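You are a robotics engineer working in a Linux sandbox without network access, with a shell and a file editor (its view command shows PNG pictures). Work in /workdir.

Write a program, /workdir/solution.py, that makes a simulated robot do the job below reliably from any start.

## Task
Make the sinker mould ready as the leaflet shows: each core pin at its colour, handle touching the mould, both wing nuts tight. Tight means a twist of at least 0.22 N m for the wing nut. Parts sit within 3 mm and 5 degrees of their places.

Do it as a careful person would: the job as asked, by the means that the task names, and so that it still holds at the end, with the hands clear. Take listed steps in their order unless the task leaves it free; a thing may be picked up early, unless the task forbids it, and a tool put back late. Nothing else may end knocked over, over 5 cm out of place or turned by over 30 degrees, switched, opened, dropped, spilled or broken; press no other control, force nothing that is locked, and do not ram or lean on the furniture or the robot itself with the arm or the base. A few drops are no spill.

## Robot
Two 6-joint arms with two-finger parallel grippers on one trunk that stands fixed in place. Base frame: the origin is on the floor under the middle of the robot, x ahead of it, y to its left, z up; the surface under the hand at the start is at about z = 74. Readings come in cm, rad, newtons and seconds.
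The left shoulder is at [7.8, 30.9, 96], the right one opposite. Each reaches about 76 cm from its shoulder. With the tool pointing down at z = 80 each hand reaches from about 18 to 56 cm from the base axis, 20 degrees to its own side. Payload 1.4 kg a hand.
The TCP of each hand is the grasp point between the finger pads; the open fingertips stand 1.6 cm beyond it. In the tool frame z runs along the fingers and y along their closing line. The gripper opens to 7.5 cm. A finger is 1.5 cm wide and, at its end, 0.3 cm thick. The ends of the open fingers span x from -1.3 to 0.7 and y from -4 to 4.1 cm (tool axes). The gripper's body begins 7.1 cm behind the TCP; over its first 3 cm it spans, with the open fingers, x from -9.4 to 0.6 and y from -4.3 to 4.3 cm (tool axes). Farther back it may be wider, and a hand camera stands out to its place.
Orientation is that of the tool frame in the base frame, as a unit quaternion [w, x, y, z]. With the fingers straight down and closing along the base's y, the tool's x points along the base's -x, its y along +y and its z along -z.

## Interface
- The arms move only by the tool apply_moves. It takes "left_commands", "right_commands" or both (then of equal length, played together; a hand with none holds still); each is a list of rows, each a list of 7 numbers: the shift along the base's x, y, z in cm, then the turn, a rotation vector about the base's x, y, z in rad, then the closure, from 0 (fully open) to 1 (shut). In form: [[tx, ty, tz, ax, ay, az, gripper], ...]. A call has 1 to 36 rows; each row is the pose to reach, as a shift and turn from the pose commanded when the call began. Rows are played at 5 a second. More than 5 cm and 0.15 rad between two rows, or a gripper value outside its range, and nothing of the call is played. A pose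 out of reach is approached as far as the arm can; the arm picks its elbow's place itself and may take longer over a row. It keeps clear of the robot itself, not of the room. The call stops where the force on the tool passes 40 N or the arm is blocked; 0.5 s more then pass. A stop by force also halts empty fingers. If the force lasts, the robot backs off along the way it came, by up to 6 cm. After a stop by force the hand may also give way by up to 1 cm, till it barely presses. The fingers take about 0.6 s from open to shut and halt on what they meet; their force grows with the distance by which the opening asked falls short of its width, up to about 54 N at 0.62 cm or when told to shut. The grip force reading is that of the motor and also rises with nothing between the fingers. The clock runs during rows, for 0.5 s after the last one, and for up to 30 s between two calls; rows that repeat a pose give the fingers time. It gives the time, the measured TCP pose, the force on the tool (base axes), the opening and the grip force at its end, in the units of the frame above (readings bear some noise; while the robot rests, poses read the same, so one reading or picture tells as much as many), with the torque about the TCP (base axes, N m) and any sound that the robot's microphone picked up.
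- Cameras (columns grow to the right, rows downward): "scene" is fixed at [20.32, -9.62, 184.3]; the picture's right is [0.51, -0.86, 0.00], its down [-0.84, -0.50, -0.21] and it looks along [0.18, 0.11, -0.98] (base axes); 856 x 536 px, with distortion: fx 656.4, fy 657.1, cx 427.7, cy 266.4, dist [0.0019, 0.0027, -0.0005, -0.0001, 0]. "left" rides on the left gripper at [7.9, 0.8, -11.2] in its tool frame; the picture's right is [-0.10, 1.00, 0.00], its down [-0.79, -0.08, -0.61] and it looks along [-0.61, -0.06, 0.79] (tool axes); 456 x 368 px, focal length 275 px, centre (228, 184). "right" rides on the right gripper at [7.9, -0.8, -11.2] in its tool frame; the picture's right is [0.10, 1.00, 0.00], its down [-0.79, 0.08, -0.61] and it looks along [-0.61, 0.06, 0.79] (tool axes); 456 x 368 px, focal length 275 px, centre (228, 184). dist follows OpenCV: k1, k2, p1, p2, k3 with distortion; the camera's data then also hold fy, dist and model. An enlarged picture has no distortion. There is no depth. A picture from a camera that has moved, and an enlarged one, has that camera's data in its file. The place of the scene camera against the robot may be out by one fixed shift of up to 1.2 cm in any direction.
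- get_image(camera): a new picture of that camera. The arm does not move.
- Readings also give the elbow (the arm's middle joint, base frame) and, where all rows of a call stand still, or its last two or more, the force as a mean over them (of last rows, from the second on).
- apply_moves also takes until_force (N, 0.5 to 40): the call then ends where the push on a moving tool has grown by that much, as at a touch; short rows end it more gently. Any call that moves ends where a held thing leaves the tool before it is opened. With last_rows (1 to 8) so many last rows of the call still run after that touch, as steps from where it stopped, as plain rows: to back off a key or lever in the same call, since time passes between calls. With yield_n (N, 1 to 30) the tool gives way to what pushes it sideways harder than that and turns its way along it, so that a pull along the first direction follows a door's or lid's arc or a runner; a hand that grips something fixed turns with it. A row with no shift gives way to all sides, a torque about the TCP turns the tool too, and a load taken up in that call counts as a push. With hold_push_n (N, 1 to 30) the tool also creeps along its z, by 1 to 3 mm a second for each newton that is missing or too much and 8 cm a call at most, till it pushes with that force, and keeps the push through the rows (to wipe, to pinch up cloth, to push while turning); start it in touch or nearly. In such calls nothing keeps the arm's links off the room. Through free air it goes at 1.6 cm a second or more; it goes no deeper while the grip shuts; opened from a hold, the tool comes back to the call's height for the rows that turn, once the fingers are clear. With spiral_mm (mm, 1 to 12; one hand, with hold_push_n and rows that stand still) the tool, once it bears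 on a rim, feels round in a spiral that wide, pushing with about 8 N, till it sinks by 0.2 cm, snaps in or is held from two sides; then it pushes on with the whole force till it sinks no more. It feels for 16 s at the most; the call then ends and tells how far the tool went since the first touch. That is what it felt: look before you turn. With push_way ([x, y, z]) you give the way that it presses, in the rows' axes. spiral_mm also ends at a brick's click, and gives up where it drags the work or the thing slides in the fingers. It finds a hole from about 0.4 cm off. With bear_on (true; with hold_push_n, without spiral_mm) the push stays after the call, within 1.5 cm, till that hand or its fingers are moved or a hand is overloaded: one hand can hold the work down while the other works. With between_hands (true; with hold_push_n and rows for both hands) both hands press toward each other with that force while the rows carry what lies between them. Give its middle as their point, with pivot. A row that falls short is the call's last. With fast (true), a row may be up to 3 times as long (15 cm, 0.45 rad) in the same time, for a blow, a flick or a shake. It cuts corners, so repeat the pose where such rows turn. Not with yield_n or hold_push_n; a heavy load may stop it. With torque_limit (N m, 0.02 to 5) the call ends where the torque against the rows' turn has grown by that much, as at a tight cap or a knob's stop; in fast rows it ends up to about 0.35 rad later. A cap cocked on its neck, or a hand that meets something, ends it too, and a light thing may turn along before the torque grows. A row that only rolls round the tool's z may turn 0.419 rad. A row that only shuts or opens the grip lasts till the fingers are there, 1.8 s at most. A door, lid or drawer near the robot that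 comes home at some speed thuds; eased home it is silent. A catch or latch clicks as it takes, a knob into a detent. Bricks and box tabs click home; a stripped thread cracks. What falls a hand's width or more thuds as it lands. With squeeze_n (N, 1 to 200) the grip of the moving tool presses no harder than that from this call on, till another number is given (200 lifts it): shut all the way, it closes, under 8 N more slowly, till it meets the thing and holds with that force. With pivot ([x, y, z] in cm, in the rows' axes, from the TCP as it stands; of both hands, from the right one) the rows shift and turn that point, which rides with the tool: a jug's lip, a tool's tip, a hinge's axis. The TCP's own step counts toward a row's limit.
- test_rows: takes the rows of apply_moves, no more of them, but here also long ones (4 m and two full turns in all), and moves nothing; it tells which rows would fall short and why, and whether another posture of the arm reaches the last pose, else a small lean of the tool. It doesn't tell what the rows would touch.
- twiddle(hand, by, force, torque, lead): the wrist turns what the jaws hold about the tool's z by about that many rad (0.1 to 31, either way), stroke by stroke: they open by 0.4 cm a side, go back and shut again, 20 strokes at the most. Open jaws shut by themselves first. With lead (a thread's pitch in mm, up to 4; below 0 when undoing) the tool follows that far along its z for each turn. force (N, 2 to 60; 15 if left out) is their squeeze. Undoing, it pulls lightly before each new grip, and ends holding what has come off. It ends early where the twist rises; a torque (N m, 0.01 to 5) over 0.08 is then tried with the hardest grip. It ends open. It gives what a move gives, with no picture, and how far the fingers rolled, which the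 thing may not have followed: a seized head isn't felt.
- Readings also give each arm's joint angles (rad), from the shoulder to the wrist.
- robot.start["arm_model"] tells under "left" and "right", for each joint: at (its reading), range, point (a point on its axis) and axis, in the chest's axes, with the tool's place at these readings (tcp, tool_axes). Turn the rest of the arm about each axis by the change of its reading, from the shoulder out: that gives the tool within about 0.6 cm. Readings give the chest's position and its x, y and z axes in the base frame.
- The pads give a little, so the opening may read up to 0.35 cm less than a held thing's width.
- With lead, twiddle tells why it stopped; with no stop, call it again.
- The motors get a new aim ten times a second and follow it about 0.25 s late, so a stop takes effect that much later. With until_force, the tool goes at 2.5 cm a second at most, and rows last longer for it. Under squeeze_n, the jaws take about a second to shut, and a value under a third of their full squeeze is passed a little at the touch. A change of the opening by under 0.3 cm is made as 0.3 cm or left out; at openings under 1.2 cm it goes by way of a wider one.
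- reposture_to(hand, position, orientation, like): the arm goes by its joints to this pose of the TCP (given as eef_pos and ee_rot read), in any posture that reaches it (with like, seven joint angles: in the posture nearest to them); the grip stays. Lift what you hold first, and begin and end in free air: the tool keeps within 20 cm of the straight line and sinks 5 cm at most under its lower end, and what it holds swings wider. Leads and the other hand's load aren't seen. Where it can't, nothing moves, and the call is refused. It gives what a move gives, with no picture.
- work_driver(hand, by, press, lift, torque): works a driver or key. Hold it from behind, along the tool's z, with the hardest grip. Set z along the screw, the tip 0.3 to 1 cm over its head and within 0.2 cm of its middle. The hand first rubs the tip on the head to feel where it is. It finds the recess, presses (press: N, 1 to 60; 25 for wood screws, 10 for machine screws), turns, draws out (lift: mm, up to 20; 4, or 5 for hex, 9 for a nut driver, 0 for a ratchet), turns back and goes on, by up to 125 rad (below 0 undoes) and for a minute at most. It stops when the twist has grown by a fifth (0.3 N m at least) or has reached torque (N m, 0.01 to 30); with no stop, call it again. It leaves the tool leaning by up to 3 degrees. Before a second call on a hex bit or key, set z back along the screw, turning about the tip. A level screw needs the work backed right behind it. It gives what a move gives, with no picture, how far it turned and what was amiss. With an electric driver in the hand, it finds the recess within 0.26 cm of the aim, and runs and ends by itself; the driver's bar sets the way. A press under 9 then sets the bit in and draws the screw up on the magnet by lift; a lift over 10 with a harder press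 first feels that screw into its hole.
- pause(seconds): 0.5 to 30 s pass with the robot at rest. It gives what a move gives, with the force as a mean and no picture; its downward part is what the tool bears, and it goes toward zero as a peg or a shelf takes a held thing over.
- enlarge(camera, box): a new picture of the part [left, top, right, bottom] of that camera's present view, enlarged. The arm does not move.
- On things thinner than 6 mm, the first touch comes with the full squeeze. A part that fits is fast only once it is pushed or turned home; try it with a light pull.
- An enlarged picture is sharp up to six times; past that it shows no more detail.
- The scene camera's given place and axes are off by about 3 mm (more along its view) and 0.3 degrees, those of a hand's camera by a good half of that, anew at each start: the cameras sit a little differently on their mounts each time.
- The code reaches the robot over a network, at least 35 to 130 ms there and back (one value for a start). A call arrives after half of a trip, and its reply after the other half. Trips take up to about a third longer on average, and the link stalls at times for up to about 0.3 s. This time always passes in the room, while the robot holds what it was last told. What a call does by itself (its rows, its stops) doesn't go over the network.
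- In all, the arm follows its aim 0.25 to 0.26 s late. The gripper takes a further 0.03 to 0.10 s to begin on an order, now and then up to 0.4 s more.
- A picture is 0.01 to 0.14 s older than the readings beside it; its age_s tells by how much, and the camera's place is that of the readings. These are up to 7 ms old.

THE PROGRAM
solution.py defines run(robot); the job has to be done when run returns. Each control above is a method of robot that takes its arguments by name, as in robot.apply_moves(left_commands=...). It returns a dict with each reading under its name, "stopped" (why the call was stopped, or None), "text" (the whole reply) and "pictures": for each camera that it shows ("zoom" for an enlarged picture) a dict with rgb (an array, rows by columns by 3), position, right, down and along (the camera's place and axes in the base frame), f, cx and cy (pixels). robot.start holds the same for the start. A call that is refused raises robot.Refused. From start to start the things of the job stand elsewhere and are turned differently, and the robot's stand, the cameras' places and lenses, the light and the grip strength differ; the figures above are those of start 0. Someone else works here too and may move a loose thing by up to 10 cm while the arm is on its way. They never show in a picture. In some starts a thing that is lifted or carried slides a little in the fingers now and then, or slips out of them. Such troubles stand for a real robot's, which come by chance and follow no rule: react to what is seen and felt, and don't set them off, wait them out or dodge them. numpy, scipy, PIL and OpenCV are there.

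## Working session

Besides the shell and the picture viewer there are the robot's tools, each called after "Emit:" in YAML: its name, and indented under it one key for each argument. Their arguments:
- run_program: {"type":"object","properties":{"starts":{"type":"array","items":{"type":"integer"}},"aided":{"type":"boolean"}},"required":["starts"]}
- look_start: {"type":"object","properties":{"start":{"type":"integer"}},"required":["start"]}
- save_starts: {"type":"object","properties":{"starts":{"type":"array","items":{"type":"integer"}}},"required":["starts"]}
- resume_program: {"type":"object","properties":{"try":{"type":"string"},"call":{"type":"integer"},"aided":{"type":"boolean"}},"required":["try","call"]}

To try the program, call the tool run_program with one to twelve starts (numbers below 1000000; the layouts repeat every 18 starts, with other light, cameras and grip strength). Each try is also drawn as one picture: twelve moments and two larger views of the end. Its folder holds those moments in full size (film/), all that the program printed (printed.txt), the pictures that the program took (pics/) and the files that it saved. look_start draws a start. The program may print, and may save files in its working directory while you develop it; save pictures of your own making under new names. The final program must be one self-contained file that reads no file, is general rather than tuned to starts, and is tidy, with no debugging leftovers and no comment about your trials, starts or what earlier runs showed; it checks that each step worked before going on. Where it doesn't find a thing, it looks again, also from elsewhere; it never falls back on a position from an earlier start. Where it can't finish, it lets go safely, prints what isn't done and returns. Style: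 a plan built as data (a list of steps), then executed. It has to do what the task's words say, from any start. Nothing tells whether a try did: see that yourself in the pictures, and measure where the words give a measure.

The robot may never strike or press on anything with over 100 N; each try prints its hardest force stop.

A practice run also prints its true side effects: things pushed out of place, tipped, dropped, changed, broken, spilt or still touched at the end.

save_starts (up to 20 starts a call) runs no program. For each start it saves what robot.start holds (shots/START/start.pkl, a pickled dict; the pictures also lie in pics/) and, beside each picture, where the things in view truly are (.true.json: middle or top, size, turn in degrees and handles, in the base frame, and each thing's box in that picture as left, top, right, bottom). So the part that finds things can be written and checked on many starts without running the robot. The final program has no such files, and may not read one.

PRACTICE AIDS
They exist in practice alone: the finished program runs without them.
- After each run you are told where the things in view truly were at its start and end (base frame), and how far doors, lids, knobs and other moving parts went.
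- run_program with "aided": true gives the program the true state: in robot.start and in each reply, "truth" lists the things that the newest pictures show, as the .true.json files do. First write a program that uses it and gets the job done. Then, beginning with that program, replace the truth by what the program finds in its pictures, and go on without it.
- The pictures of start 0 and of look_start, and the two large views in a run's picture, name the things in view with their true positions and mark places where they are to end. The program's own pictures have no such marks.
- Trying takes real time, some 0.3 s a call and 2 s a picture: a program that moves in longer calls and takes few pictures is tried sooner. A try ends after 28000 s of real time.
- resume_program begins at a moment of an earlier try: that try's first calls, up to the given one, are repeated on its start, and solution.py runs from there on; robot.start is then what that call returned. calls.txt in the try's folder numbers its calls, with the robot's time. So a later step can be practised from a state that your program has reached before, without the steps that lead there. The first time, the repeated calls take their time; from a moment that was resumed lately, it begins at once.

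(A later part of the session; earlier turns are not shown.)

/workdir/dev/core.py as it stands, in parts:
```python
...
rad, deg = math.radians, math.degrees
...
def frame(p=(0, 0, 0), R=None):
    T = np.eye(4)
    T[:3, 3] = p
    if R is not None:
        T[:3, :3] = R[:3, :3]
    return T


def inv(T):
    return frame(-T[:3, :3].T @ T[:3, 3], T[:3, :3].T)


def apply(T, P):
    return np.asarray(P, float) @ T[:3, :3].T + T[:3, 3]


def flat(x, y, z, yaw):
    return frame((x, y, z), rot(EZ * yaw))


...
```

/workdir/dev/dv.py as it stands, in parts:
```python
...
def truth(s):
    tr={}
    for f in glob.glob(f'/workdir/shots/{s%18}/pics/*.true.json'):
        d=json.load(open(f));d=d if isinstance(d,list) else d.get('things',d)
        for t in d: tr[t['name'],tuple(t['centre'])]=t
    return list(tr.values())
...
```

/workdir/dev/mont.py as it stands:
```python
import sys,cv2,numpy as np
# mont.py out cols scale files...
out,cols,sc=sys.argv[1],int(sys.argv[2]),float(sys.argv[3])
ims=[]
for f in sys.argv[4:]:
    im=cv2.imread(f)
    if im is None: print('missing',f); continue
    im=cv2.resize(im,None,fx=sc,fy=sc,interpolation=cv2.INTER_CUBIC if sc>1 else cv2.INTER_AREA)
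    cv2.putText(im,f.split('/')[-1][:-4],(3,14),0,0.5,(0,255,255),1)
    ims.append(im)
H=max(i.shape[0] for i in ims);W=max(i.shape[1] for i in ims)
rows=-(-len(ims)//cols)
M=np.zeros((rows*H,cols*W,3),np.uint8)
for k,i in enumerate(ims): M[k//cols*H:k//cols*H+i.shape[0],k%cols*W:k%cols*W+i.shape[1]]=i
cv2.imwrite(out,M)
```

```bash
cd /workdir/dev; cat p80_work.py dbg.py x1.py dv.py build.py r; ls ../runs; cat ../runs/014_start13/log.txt | head -60
```

```text
# ---------------------------------------------------------------- looking at the bench

SURVEY = ((44, 20, 99, -15, 15), (44, 40, 99, 10, 15), (36, 42, 98, 15, 3), (37, 16, 98, -25, 3))
LOOK_AGAIN = ((50, 30, 97, 0, 22), (44, 8, 95, -35, 20), (38, 50, 97, 35, 10), (28, 28, 95, 0, 0), (28, 8, 93, -45, 0))
PARK = (27, 48, 97, 30, 5)
TRAVEL = 87.0
LEAFLET = Shape([box((-24, 24), (16, 40), (-BLOCK, 30))])


class Bench:
    """The arms, and what is known of the things before them."""

    def __init__(self, robot):
        self.robot, self.belief = robot, Belief()
        self.arms = {hand: Arm(robot, self.belief, hand) for hand in SIDE}
        self.mould = Fixture(self.belief, 'mould', MOULD, TABLE + BLOCK)
        self.pin_board = Fixture(self.belief, 'pin board', PIN_BOARD, TABLE)
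        self.clamp_board = Fixture(self.belief, 'clamp board', CLAMP_BOARD, TABLE)
        self.fixtures = (self.mould, self.pin_board, self.clamp_board)
        self.parts, self.active, self.holding, self.held = [], None, None, None

    def things(self, but=None):
        """(shape, frame) of all that is known, bar one thing and what is in the hand."""
        known = [f for f in self.fixtures if f.found] + [p for p in self.parts if p is not self.holding]
        return [(thing.shape, thing.T) for thing in known if thing is not but]

    def obstacles(self, but=None):
        return self.things(but) + [(LEAFLET, self.mould.T)] * self.mould.found

    def in_view(self, arm, but=None):
        """All that may hide a thing from the arm's camera."""
        carried_along = [(self.holding.shape, arm.tool() @ self.held)] if self.holding not in (None, but) else []
        return [arm.gripper()] + carried_along + self.things(but)

    def floor_under(self, point, but=None):
        """The height of what is under a point."""
        levels = np.arange(TABLE + 4.6, TABLE, -0.05)
        column = np.c_[np.tile(point[:2], (len(levels), 1)), levels]
        solid = [shape.distances(T, column) <= 0 for shape, T in self.things(but) if shape.radius > 10]
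        return float(levels[np.any(solid, axis=0).argmax()] + 0.025) if np.any(solid) else TABLE

    # Getting about.

    def raised(self, arm, T):
        """T at travelling height, drawn in toward the shoulder as far as it has to be."""
        T = shifted(T, max(0.0, TRAVEL - T[2, 3]) * EZ)
        inward = unit((shoulder(arm.hand) - T[:3, 3]) * (1, 1, 0))
        for d in (0, 0.7, 1.5, 2.5, 4):
            if strain(arm, shifted(T, d * inward)) < math.inf:
                return shifted(T, d * inward)
        return T

    def park(self, arm):
        arm.swing_to(self.raised(arm, arm.tool()), posed(arm.hand, *PARK))
        if self.active is arm:
            self.active = None

    def travel(self, arm, T):
        """Brings the arm to T over everything, once the other arm is out of the way."""
        if self.active not in (None, arm):
            self.park(self.active)
        self.active = arm
        start = arm.tool()
        way = gap(T, start)
        near = norm(way[:2]) < 1.5 and norm(way[3:]) < 0.2
        via = [self.raised(arm, end) for end in (start, T) if end[2, 3] < TRAVEL - 0.5 and not near]
        if not arm.swing_to(*via, T):
            arm.resync()
            raise Trouble('the arm met something on its way')

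    def vantage(self, arm, point, distance, bearing=0.0):
        """A tool frame from which the camera has a clear view of a point, turned by about bearing degrees."""
        to = point - shoulder(arm.hand)
        options = []
        for turn, lean, far in itertools.product((0, 20, -20), (0, 10, 20, 30, 40), (0, 3, 7, 12)):
            R = rot(EZ * (math.atan2(to[1], to[0]) + rad(bearing + turn))) @ rot(-EY * rad(lean)) @ DOWN
            T = frame(point - R @ (arm.eye()[:3, 3] + (distance + far) * vec(-0.35, 0, 0.94)), R)
            if T[2, 3] > TABLE + 9.5:
                options.append((strain(arm, T) + far / 4 + abs(turn) / 20, len(options), T))
        for cost, _, T in sorted(options, key=lambda option: option[:2]):
            if cost < math.inf and clearance(T, arm.width, self.obstacles()) > 1:
                return cost, T
        return math.inf, None

    def go_and_see(self, point, distance, bearing=0.0, arm=None):
        """Takes a picture of a point with the arm that does it best, and returns that arm."""
        options = [(*self.vantage(a, point, distance, bearing), a) for a in ([arm] if arm else self.arms.values())]
        cost, T, arm = min(options, key=lambda option: option[0] + (option[2] is not self.active))
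        if cost == math.inf:
            raise Trouble('no view of %s' % np.round(point))
        self.travel(arm, T)
        self.look(arm)
        return arm

    # Fixtures.

    def look(self, arm, close=None):
        """Takes a picture, and corrects the belief by the fixtures in it. Tells which of them it saw.

        close is a point and a size for an enlarged picture as well."""
        views = [arm.picture()] + ([arm.zoom(*close)] if close else [])
        arm.views, seen = views, []
        for fixture in sorted(self.fixtures, key=lambda f: norm(f.T[:3, 3] - arm.tool()[:3, 3])):
            if fixture.found and (not seen or arm.tool()[2, 3] > TRAVEL):
                fitted = fixture.measure(arm, views, self.in_view(arm, fixture))
                if fitted and fitted.quality > 0.55:
                    fixture.accept(arm, fitted)
                    seen.append(fixture)
        return seen

    def survey(self, arm, poses):
        """Pictures from above, each with a mask of what the hand hides."""
        pictures = []
        for pose in poses:
            self.travel(arm, posed(arm.hand, *pose))
            self.look(arm)
            arm.check_mount(arm.wide)
            view = arm.wide.moved(arm.camera())
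            pictures.append((view, cv2.dilate(silhouette(view, *arm.gripper()), np.ones((7, 7)))))
        return pictures

    def locate(self, fixture, arm, pictures):
        """Finds a fixture in the pictures and makes sure of it from nearer by."""
        taken = [f.T for f in self.fixtures if f.found and f is not fixture]
        guesses = [sketch_search(view, hidden, SKETCHES[fixture.name], fixture.z, taken) for view, hidden in pictures]
        for _, guess in sorted(guesses, key=lambda g: -g[0])[:3]:
            fixture.found = False
            self.travel(arm, self.vantage(arm, guess[:3, 3], 36)[1])
            view = arm.picture()
            hidden = cv2.dilate(silhouette(view, *arm.gripper()), np.ones((7, 7)))
            guess = sketch_search(view, hidden, SKETCHES[fixture.name], fixture.z, taken)[1]
            fits = []
            for turn in (0, 4, -4, 8, -8):
                fixture.forget(guess @ flat(0, 0, 0, rad(turn)))
                fits.append(fixture.measure(arm, [view], self.in_view(arm, fixture)))
            fitted = max(filter(None, fits), key=lambda f: f.quality * math.sqrt(f.count), default=None)
            if fitted and fitted.quality > 0.55 and fitted.count > 90:
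                fixture.forget(fitted.T)
                fixture.accept(arm, fitted)
                return True
        return False
# development hooks: everything verbose goes to log.txt, overlays to ov/
import os,builtins
LOG=open('log.txt','w');T0=time.time();STATE={'calls':0,'ov':0,'truth':[],'rec':[]}
def log(*a): builtins.print(f"[{STATE['calls']} {time.time()-T0:.0f}s]",*a,file=LOG,flush=True)
def hook(robot):
    os.makedirs('ov',exist_ok=True);STATE['truth0']=robot.start.get('truth')
    for name in('apply_moves','get_image','enlarge','reposture_to','pause','twiddle'):
        def wrap_(f,name=name):
            def g(**k):
                r=f(**k);STATE['calls']+=1
                if r.get('truth'):STATE['truth']=r['truth']
                ex=[l for l in r['text'].split('\n') if l and not l.startswith(('left_','right_','chest','time_s','left joints','right joints'))]
                if ex and name not in('get_image','enlarge'): log('  !',name,' / '.join(ex)[:300])
                STATE['rec'].append((name,k,{a:b for a,b in r.items() if a not in('text','pictures')}))
                return r
            return g
        setattr(robot,name,wrap_(getattr(robot,name)))
def overlay(views,shape,T,others,tag):
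    ims=[]
    for v in views:
        im=v.rgb[...,::-1].copy()
        for w in v.project(apply(T,edges(v,shape,T,others)[:,:3])): cv2.circle(im,tuple(int(x) for x in (w-.5)*16),9,(0,255,0),-1,cv2.LINE_AA,4)
        ims.append(im)
    STATE['ov']+=1;im=np.hstack(ims);cv2.putText(im,f"{STATE['calls']} {tag}",(3,360),0,.5,(0,255,255),1)
    cv2.imwrite(f"ov/{STATE['calls']:04d}_{STATE['ov']:03d}.jpg",im,[cv2.IMWRITE_JPEG_QUALITY,90])
_measure=Fixture.measure
def measure(self,arm,views,others):
    f=_measure(self,arm,views,others)
    if f:
        d=gap(f.T,self.T);log('  fix',self.name,arm.hand,f'q {f.quality:.2f} n {f.count}',d[:3],np.degrees(d[3:]))
        overlay([v.moved(arm.camera()) for v in views],self.shape,f.T,others,f'{self.name} {f.quality:.2f}')
    return f
Fixture.measure=measure
def finish():
    pickle.dump(STATE['rec'],open('rec.pkl','wb'));builtins.print('calls',STATE['calls'],'real %.0f s'%(time.time()-T0),'cpu %.0f'%time.process_time())
import pickle,time,traceback
np.set_printoptions(precision=2,suppress=True,linewidth=170)
exec(open('/workdir/dev/dbg.py').read())
def run(robot):
  hook(robot)
  try:
    B=Bench(robot)
    for a in B.arms.values(): a.resync();B.park(a)
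    for h,F in(('right',(B.mould,B.clamp_board)),('left',(B.pin_board,))):
        a=B.arms[h];P=B.survey(a,SURVEY)
        for f in F:
            ok=B.locate(f,a,P);print(f.name,ok,f.T[:2,3],round(deg(yaw_of(f.T)),1))
            for br in(35,-35): B.go_and_see(f.T[:3,3],27,br,a)
    B.go_and_see(B.mould.T[:3,3],27,0,a)
    for f in B.fixtures:print(f.name,f.T[:2,3],round(deg(yaw_of(f.T)),1))
    for a in B.arms.values():print(np.degrees(B.belief.x[a.offset]),B.belief.x[a.mount][:3])
  except Exception: print(traceback.format_exc()[-600:])
  finish()
"dev helpers on top of core"
import pickle,time,json,glob
from core import *
np.set_printoptions(precision=2,suppress=True,linewidth=170)
def draw(v,items,sc=1,crop=None,others=()):
    im=cv2.resize(v.rgb[...,::-1],None,fx=sc,fy=sc,interpolation=cv2.INTER_CUBIC).copy()
    for sh,T in items:
        for w in v.project(apply(T,edges(v,sh,T,others)[:,:3])): cv2.circle(im,tuple(int(x) for x in (w*sc-.5)*16),10,(0,255,0),-1,cv2.LINE_AA,4)
    return im
def grid(ims,cols,out='/tmp/m.png'):
    H=max(i.shape[0] for i in ims);W=max(i.shape[1] for i in ims);M=np.zeros((-(-len(ims)//cols)*H,cols*W,3),np.uint8)
    for k,i in enumerate(ims): M[k//cols*H:k//cols*H+i.shape[0],k%cols*W:k%cols*W+i.shape[1]]=i
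    cv2.imwrite(out,M)
def truth(s):
    tr={}
    for f in glob.glob(f'/workdir/shots/{s%18}/pics/*.true.json'):
        d=json.load(open(f));d=d if isinstance(d,list) else d.get('things',d)
        for t in d: tr[t['name'],tuple(t['centre'])]=t
    return list(tr.values())
class Fake:
    def __init__(s,start): s.start=start
"build.py [extra dev file]: concatenates the parts into ../solution.py"
import sys,glob
s=''
for f in sorted(glob.glob('/workdir/dev/p[0-9]0_*.py')):
    t=open(f).read()
    if 'p10' in f:t=t[t.index('# ---'):]
    s+=t.rstrip('\n')+('\n\n' if 'p00' in f else '\n\n\n')
s=s.rstrip('\n')+'\n'
open('/workdir/dev/core.py','w').write(s)
for f in sys.argv[1:]: s+='\n\n'+open(f).read()
open('/workdir/solution.py','w').write(s)
#!/bin/bash
PYTHONPATH=/workdir/dev:$PYTHONPATH exec python "$@"
002_start0
003_start14
004_start13
004_start14
004_start2
004_start7
004_start8
005_start14
005_start3
005_start4
006_start14
007_start14
008_start14
009_start14
009_start2
009_start8
010_start0
010_start16
011_start0
011_start3
011_start7
012_start13
012_start16
012_start2
012_start8
013_start13
014_start13
[14 8s]   fix mould right q 0.98 n 719 [ 0.63 -0.76 -1.52] [-0.89  1.64 -0.75]
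[14 8s]   fix mould right q 0.98 n 718 [ 0.63 -0.76 -1.52] [-0.95  1.61 -4.75]
[14 8s]   fix mould right q 0.98 n 719 [ 0.63 -0.76 -1.52] [-0.84  1.67  3.24]
[14 8s]   fix mould right q 0.25 n 207 [ 0.67 -0.04 -1.17] [-0.56  0.93 -2.21]
[14 8s]   fix mould right q 0.31 n 222 [-0.16 -0.67 -1.42] [-1.77  2.11  1.94]
[16 9s]   fix mould right q 0.98 n 560 [ 0.07 -0.12 -0.07] [-0.24 -0.07 -0.27]
[18 10s]   fix mould right q 0.97 n 637 [ 0.23 -0.41  0.05] [ 0.29  0.19 -0.4 ]
[20 14s]   fix clamp board right q 0.69 n 129 [1.06 0.14 0.15] [-0.11 -0.22 -4.41]
[20 14s]   fix clamp board right q 0.41 n 79 [-1.2   0.09  0.01] [-0.1  -0.06 -6.78]
[20 14s]   fix clamp board right q 0.71 n 138 [-1.05  0.15  0.14] [-0.07 -0.03 -0.56]
[20 14s]   fix clamp board right q 0.14 n 28 [-2.61  0.11 -0.02] [ 0.02  0.01 -1.37]
[20 14s]   fix clamp board right q 0.69 n 129 [1.06 0.14 0.16] [-0.11 -0.22  3.6 ]
[22 15s]   fix clamp board right q 0.53 n 85 [ 0.07 -0.04 -0.06] [-0.1  -0.02 -0.1 ]
[22 15s]   fix mould right q 0.83 n 343 [ 0.14 -0.26 -0.45] [-0.38  0.14  0.  ]
[24 16s]   fix clamp board right q 0.52 n 83 [ 0.01 -0.4   0.05] [-0.06 -0.02 -0.43]
[27 18s]   fix mould left q 0.85 n 512 [-0.22 -3.39  1.96] [-2.35 -1.73 -2.92]
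[27 18s]   fix clamp board left q 0.63 n 29 [ 0.05  0.02 -0.03] [ 0.06 -0.06  0.07]
[33 20s]   fix mould left q 0.80 n 296 [ 0.12 -0.59 -0.21] [-0.49 -0.32 -0.11]
[35 23s]   fix pin board left q 0.95 n 436 [-0.51  0.07 -0.3 ] [-0.4   0.45  2.51]
[35 23s]   fix pin board left q 0.95 n 437 [-0.51  0.07 -0.3 ] [-0.4   0.44 -1.48]
[35 23s]   fix pin board left q 0.95 n 435 [-0.51  0.07 -0.3 ] [-0.4   0.46  6.5 ]
[35 23s]   fix pin board left q 0.95 n 438 [-0.51  0.07 -0.3 ] [-0.4   0.43 -5.47]
[35 23s]   fix pin board left q 0.95 n 435 [-0.51  0.08 -0.3 ] [-0.39  0.47 10.49]
[37 25s]   fix pin board left q 0.94 n 382 [0.31 0.62 0.06] [-0.39  0.13  0.33]
[39 26s]   fix pin board left q 0.95 n 399 [-0.13 -0.11 -0.09] [ 0.07  0.32 -0.17]
[41 27s]   fix mould left q 0.97 n 589 [-0.62 -0.54  0.04] [-0.31  0.29  0.04]
```

View /workdir/start0/pics/000_scene.png

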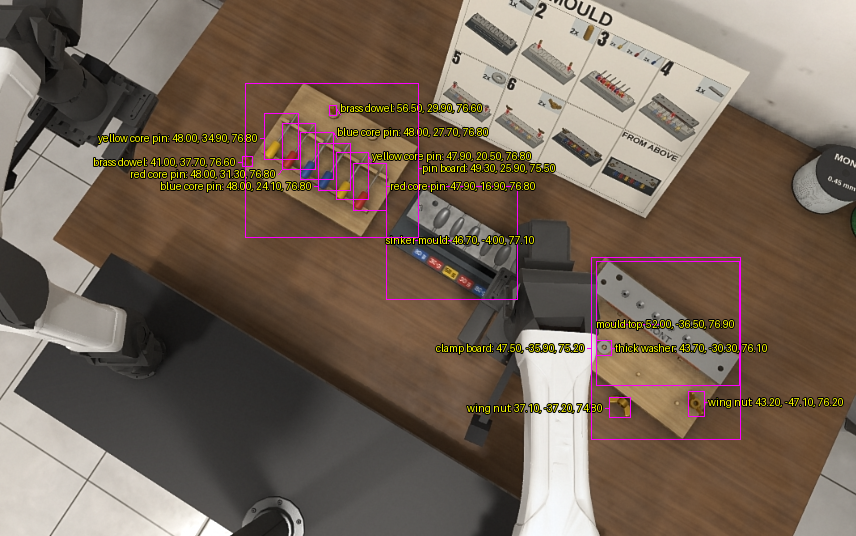

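```bash
cd /workdir/runs/014_start13; ls ov | tr '\n' ' '; cd ../../dev; ./r mont.py /tmp/m.png 3 1 ../runs/014_start13/ov/0020_010.jpg ../runs/014_start13/ov/0022_013.jpg ../runs/014_start13/ov/0024_015.jpg ../runs/014_start13/ov/0018_007.jpg ../runs/014_start13/ov/0037_024.jpg ../runs/014_start13/ov/0041_026.jpg; cat ../shots/13/pics/000_scene.true.json | head -c 1500
```

```text
0014_001.jpg 0014_002.jpg 0014_003.jpg 0014_004.jpg 0014_005.jpg 0016_006.jpg 0018_007.jpg 0020_008.jpg 0020_009.jpg 0020_010.jpg 0020_011.jpg 0020_012.jpg 0022_013.jpg 0022_014.jpg 0024_015.jpg 0027_016.jpg 0027_017.jpg 0033_018.jpg 0035_019.jpg 0035_020.jpg 0035_021.jpg 0035_022.jpg 0035_023.jpg 0037_024.jpg 0039_025.jpg 0041_026.jpg {"time_s": 0.0, "things": [{"name": "sinker mould", "centre": [61.6, -11.3, 77.1], "size": [28.0, 11.4, 6.3], "yaw": -88.0, "tilt": 0, "foot_top_z": [74.0, 80.3], "box": [319, 229, 485, 348]}, {"name": "blue core pin", "centre": [59.8, 21.9, 76.8], "size": [1.5, 9.4, 1.5], "yaw": -89.0, "tilt": 0, "foot_top_z": [76.0, 77.5], "box": [277, 192, 288, 199]}, {"name": "red core pin", "centre": [59.7, 25.5, 76.8], "size": [1.5, 9.4, 1.5], "yaw": -89.0, "tilt": 0, "foot_top_z": [76.0, 77.5]}, {"name": "yellow core pin", "centre": [59.6, 29.1, 76.8], "size": [1.5, 9.4, 1.5], "yaw": -89.0, "tilt": 0, "foot_top_z": [76.0, 77.5]}, {"name": "red core pin", "centre": [60.0, 11.1, 76.8], "size": [1.5, 9.4, 1.5], "yaw": -89.0, "tilt": 0, "foot_top_z": [76.0, 77.5], "box": [298, 215, 325, 235]}, {"name": "blue core pin", "centre": [59.8, 18.3, 76.8], "size": [1.5, 9.4, 1.5], "yaw": -89.0, "tilt": 0, "foot_top_z": [76.0, 77.5], "box": [288, 199, 300, 207]}, {"name": "yellow core pin", "centre": [59.9, 14.7, 76.8], "size": [1.5, 9.4, 1.5], "yaw": -89.0, "tilt": 0, "foot_top_z":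 [76.0, 77.5], "box": [291, 207, 313, 221]}, {"name": "brass dowel", "centre": [68.2, 24.3, 76.6], "size": [1.0, 1.0, 2.8], "yaw": 91.0, "tilt": 0, "foot_top_z": [75.2, 78.0], "box": [292, 174, 298, 185]}, {"name": "brass dowel", "centre": [47.3, 14.0, 75.4], "size": [1.0, 1.0, 2.8], "yaw": -101.0, "tilt": 0, "foot_top_z": [74.0, 76.8]}, {"name": "mould top", "centre": [65.7, -42.8, 76.9], "size": [25.6, 5.6, 1.4], "yaw"
```

View /tmp/m.png

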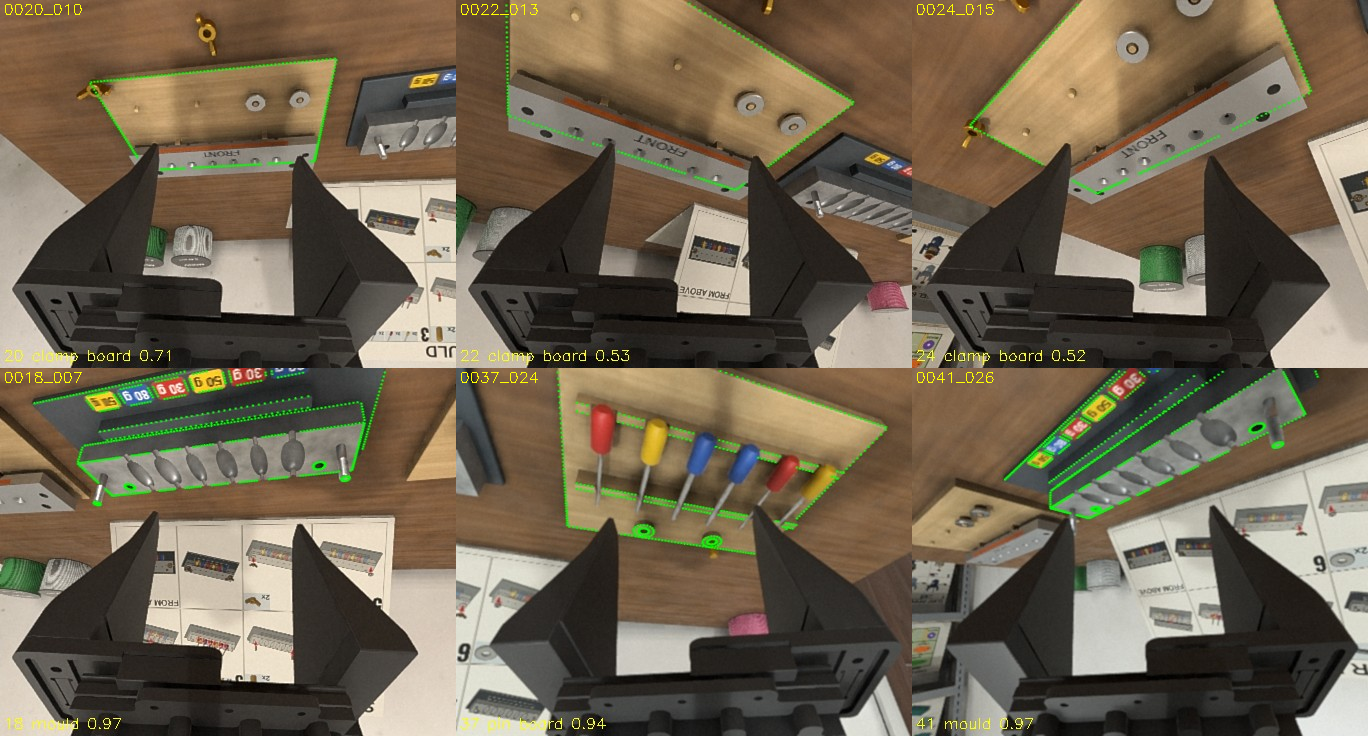

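```bash
cd /workdir/dev; cat > t1.py <<'E'
from dv import *
for s in range(18):
    tr=truth(s);m=[t for t in tr if t['name']=='sinker mould'][0];M=flat(*m['centre'][:2],77,rad(m['yaw']))@frame((0,2.1,0))
    pb=[t for t in tr if t['name']=='pin board'][0];PB=flat(*pb['centre'][:2],74,rad(pb['yaw']))
    cb=[t for t in tr if t['name']=='clamp board'][0];CB=flat(*cb['centre'][:2],74,rad(cb['yaw']))
    o=f'{s:2d} '
    for t in tr:
        if t['name']=='brass dowel':
            p=apply(inv(PB),t['centre'])
            if abs(p[0]+4)+abs(p[1]-7.2)>1:o+=f"dowel pb {np.round(p,0)} m {np.round(apply(inv(M),t['centre'])[:2],0)} "
    for t in tr:
        if t['name']=='wing nut':o+=f"nut {np.round(apply(inv(CB),t['centre']),1)} t{t['tilt']} "
    print(o)
E
./r t1.py
```

```text
 0 dowel pb [-12.  -8.   3.] m [-41.  -9.] nut [  2.7 -10.1   0.8] t90 nut [11.7 -2.7  2.2] t0 
 1 dowel pb [-18.  -5.   1.] m [-46.  -4.] nut [  0.6 -17.7   1. ] t0 nut [16.  -6.2  0.8] t128 
 2 dowel pb [ 19. -15.   1.] m [-13. -15.] nut [ 2.  -4.6  2.2] t0 nut [10.4 -9.7  1.3] t47 
 3 dowel pb [22. 14.  1.] m [-12.  14.] nut [  1.2 -17.4   1. ] t0 nut [14.7 -5.8  1.3] t45 
 4 dowel pb [11. -8.  3.] m [-17.  -8.] nut [ -0.1 -13.9   1. ] t0 nut [10.  -2.8  2.2] t0 
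 5 dowel pb [-9. -9.  3.] m [-41. -13.] nut [  2.7 -10.4   1. ] t0 nut [ 12.  -12.8   1. ] t0 
 6 dowel pb [-13. -11.   1.] m [-43.  -9.] nut [ -0.9 -10.4   1. ] t0 nut [ 5.3 -2.1  2.2] t0 
 7 dowel pb [-12.   3.   3.] m [-44.  16.] nut [ -0.7 -14.2   1. ] t0 nut [ 7.3 -5.9  2.2] t0 
 8 dowel pb [29.  9.  1.] m [-5.  8.] nut [ 1.  -5.6  2.2] t0 nut [16.1 -7.3  0.8] t128 
 9 dowel pb [ 14. -12.   1.] m [-18. -12.] nut [ 2.1 -4.4  2.2] t0 nut [20.9 -3.3  1. ] t0 
10 dowel pb [12. -7.  3.] m [-18.  -4.] nut [  1.  -13.4   1. ] t0 nut [ 18.6 -11.3   1. ] t0 
11 dowel pb [  2. -15.   1.] m [-27. -12.] nut [  2.3 -10.8   1. ] t0 nut [ 9.3 -6.4  2.2] t0 
12 dowel pb [37.  5.  1.] m [5. 8.] nut [ 1.1 -9.8  1.3] t41 nut [ 4.8 -4.   2.2] t0 Traceback (most recent call last):
  File "/workdir/dev/t1.py", line 5, in <module>
    cb=[t for t in tr if t['name']=='clamp board'][0];CB=flat(*cb['centre'][:2],74,rad(cb['yaw']))
       ~~~~~~~~~~~~~~~~~~~~~~~~~~~~~~~~~~~~~~~~~~~^^^
IndexError: list index out of range
```

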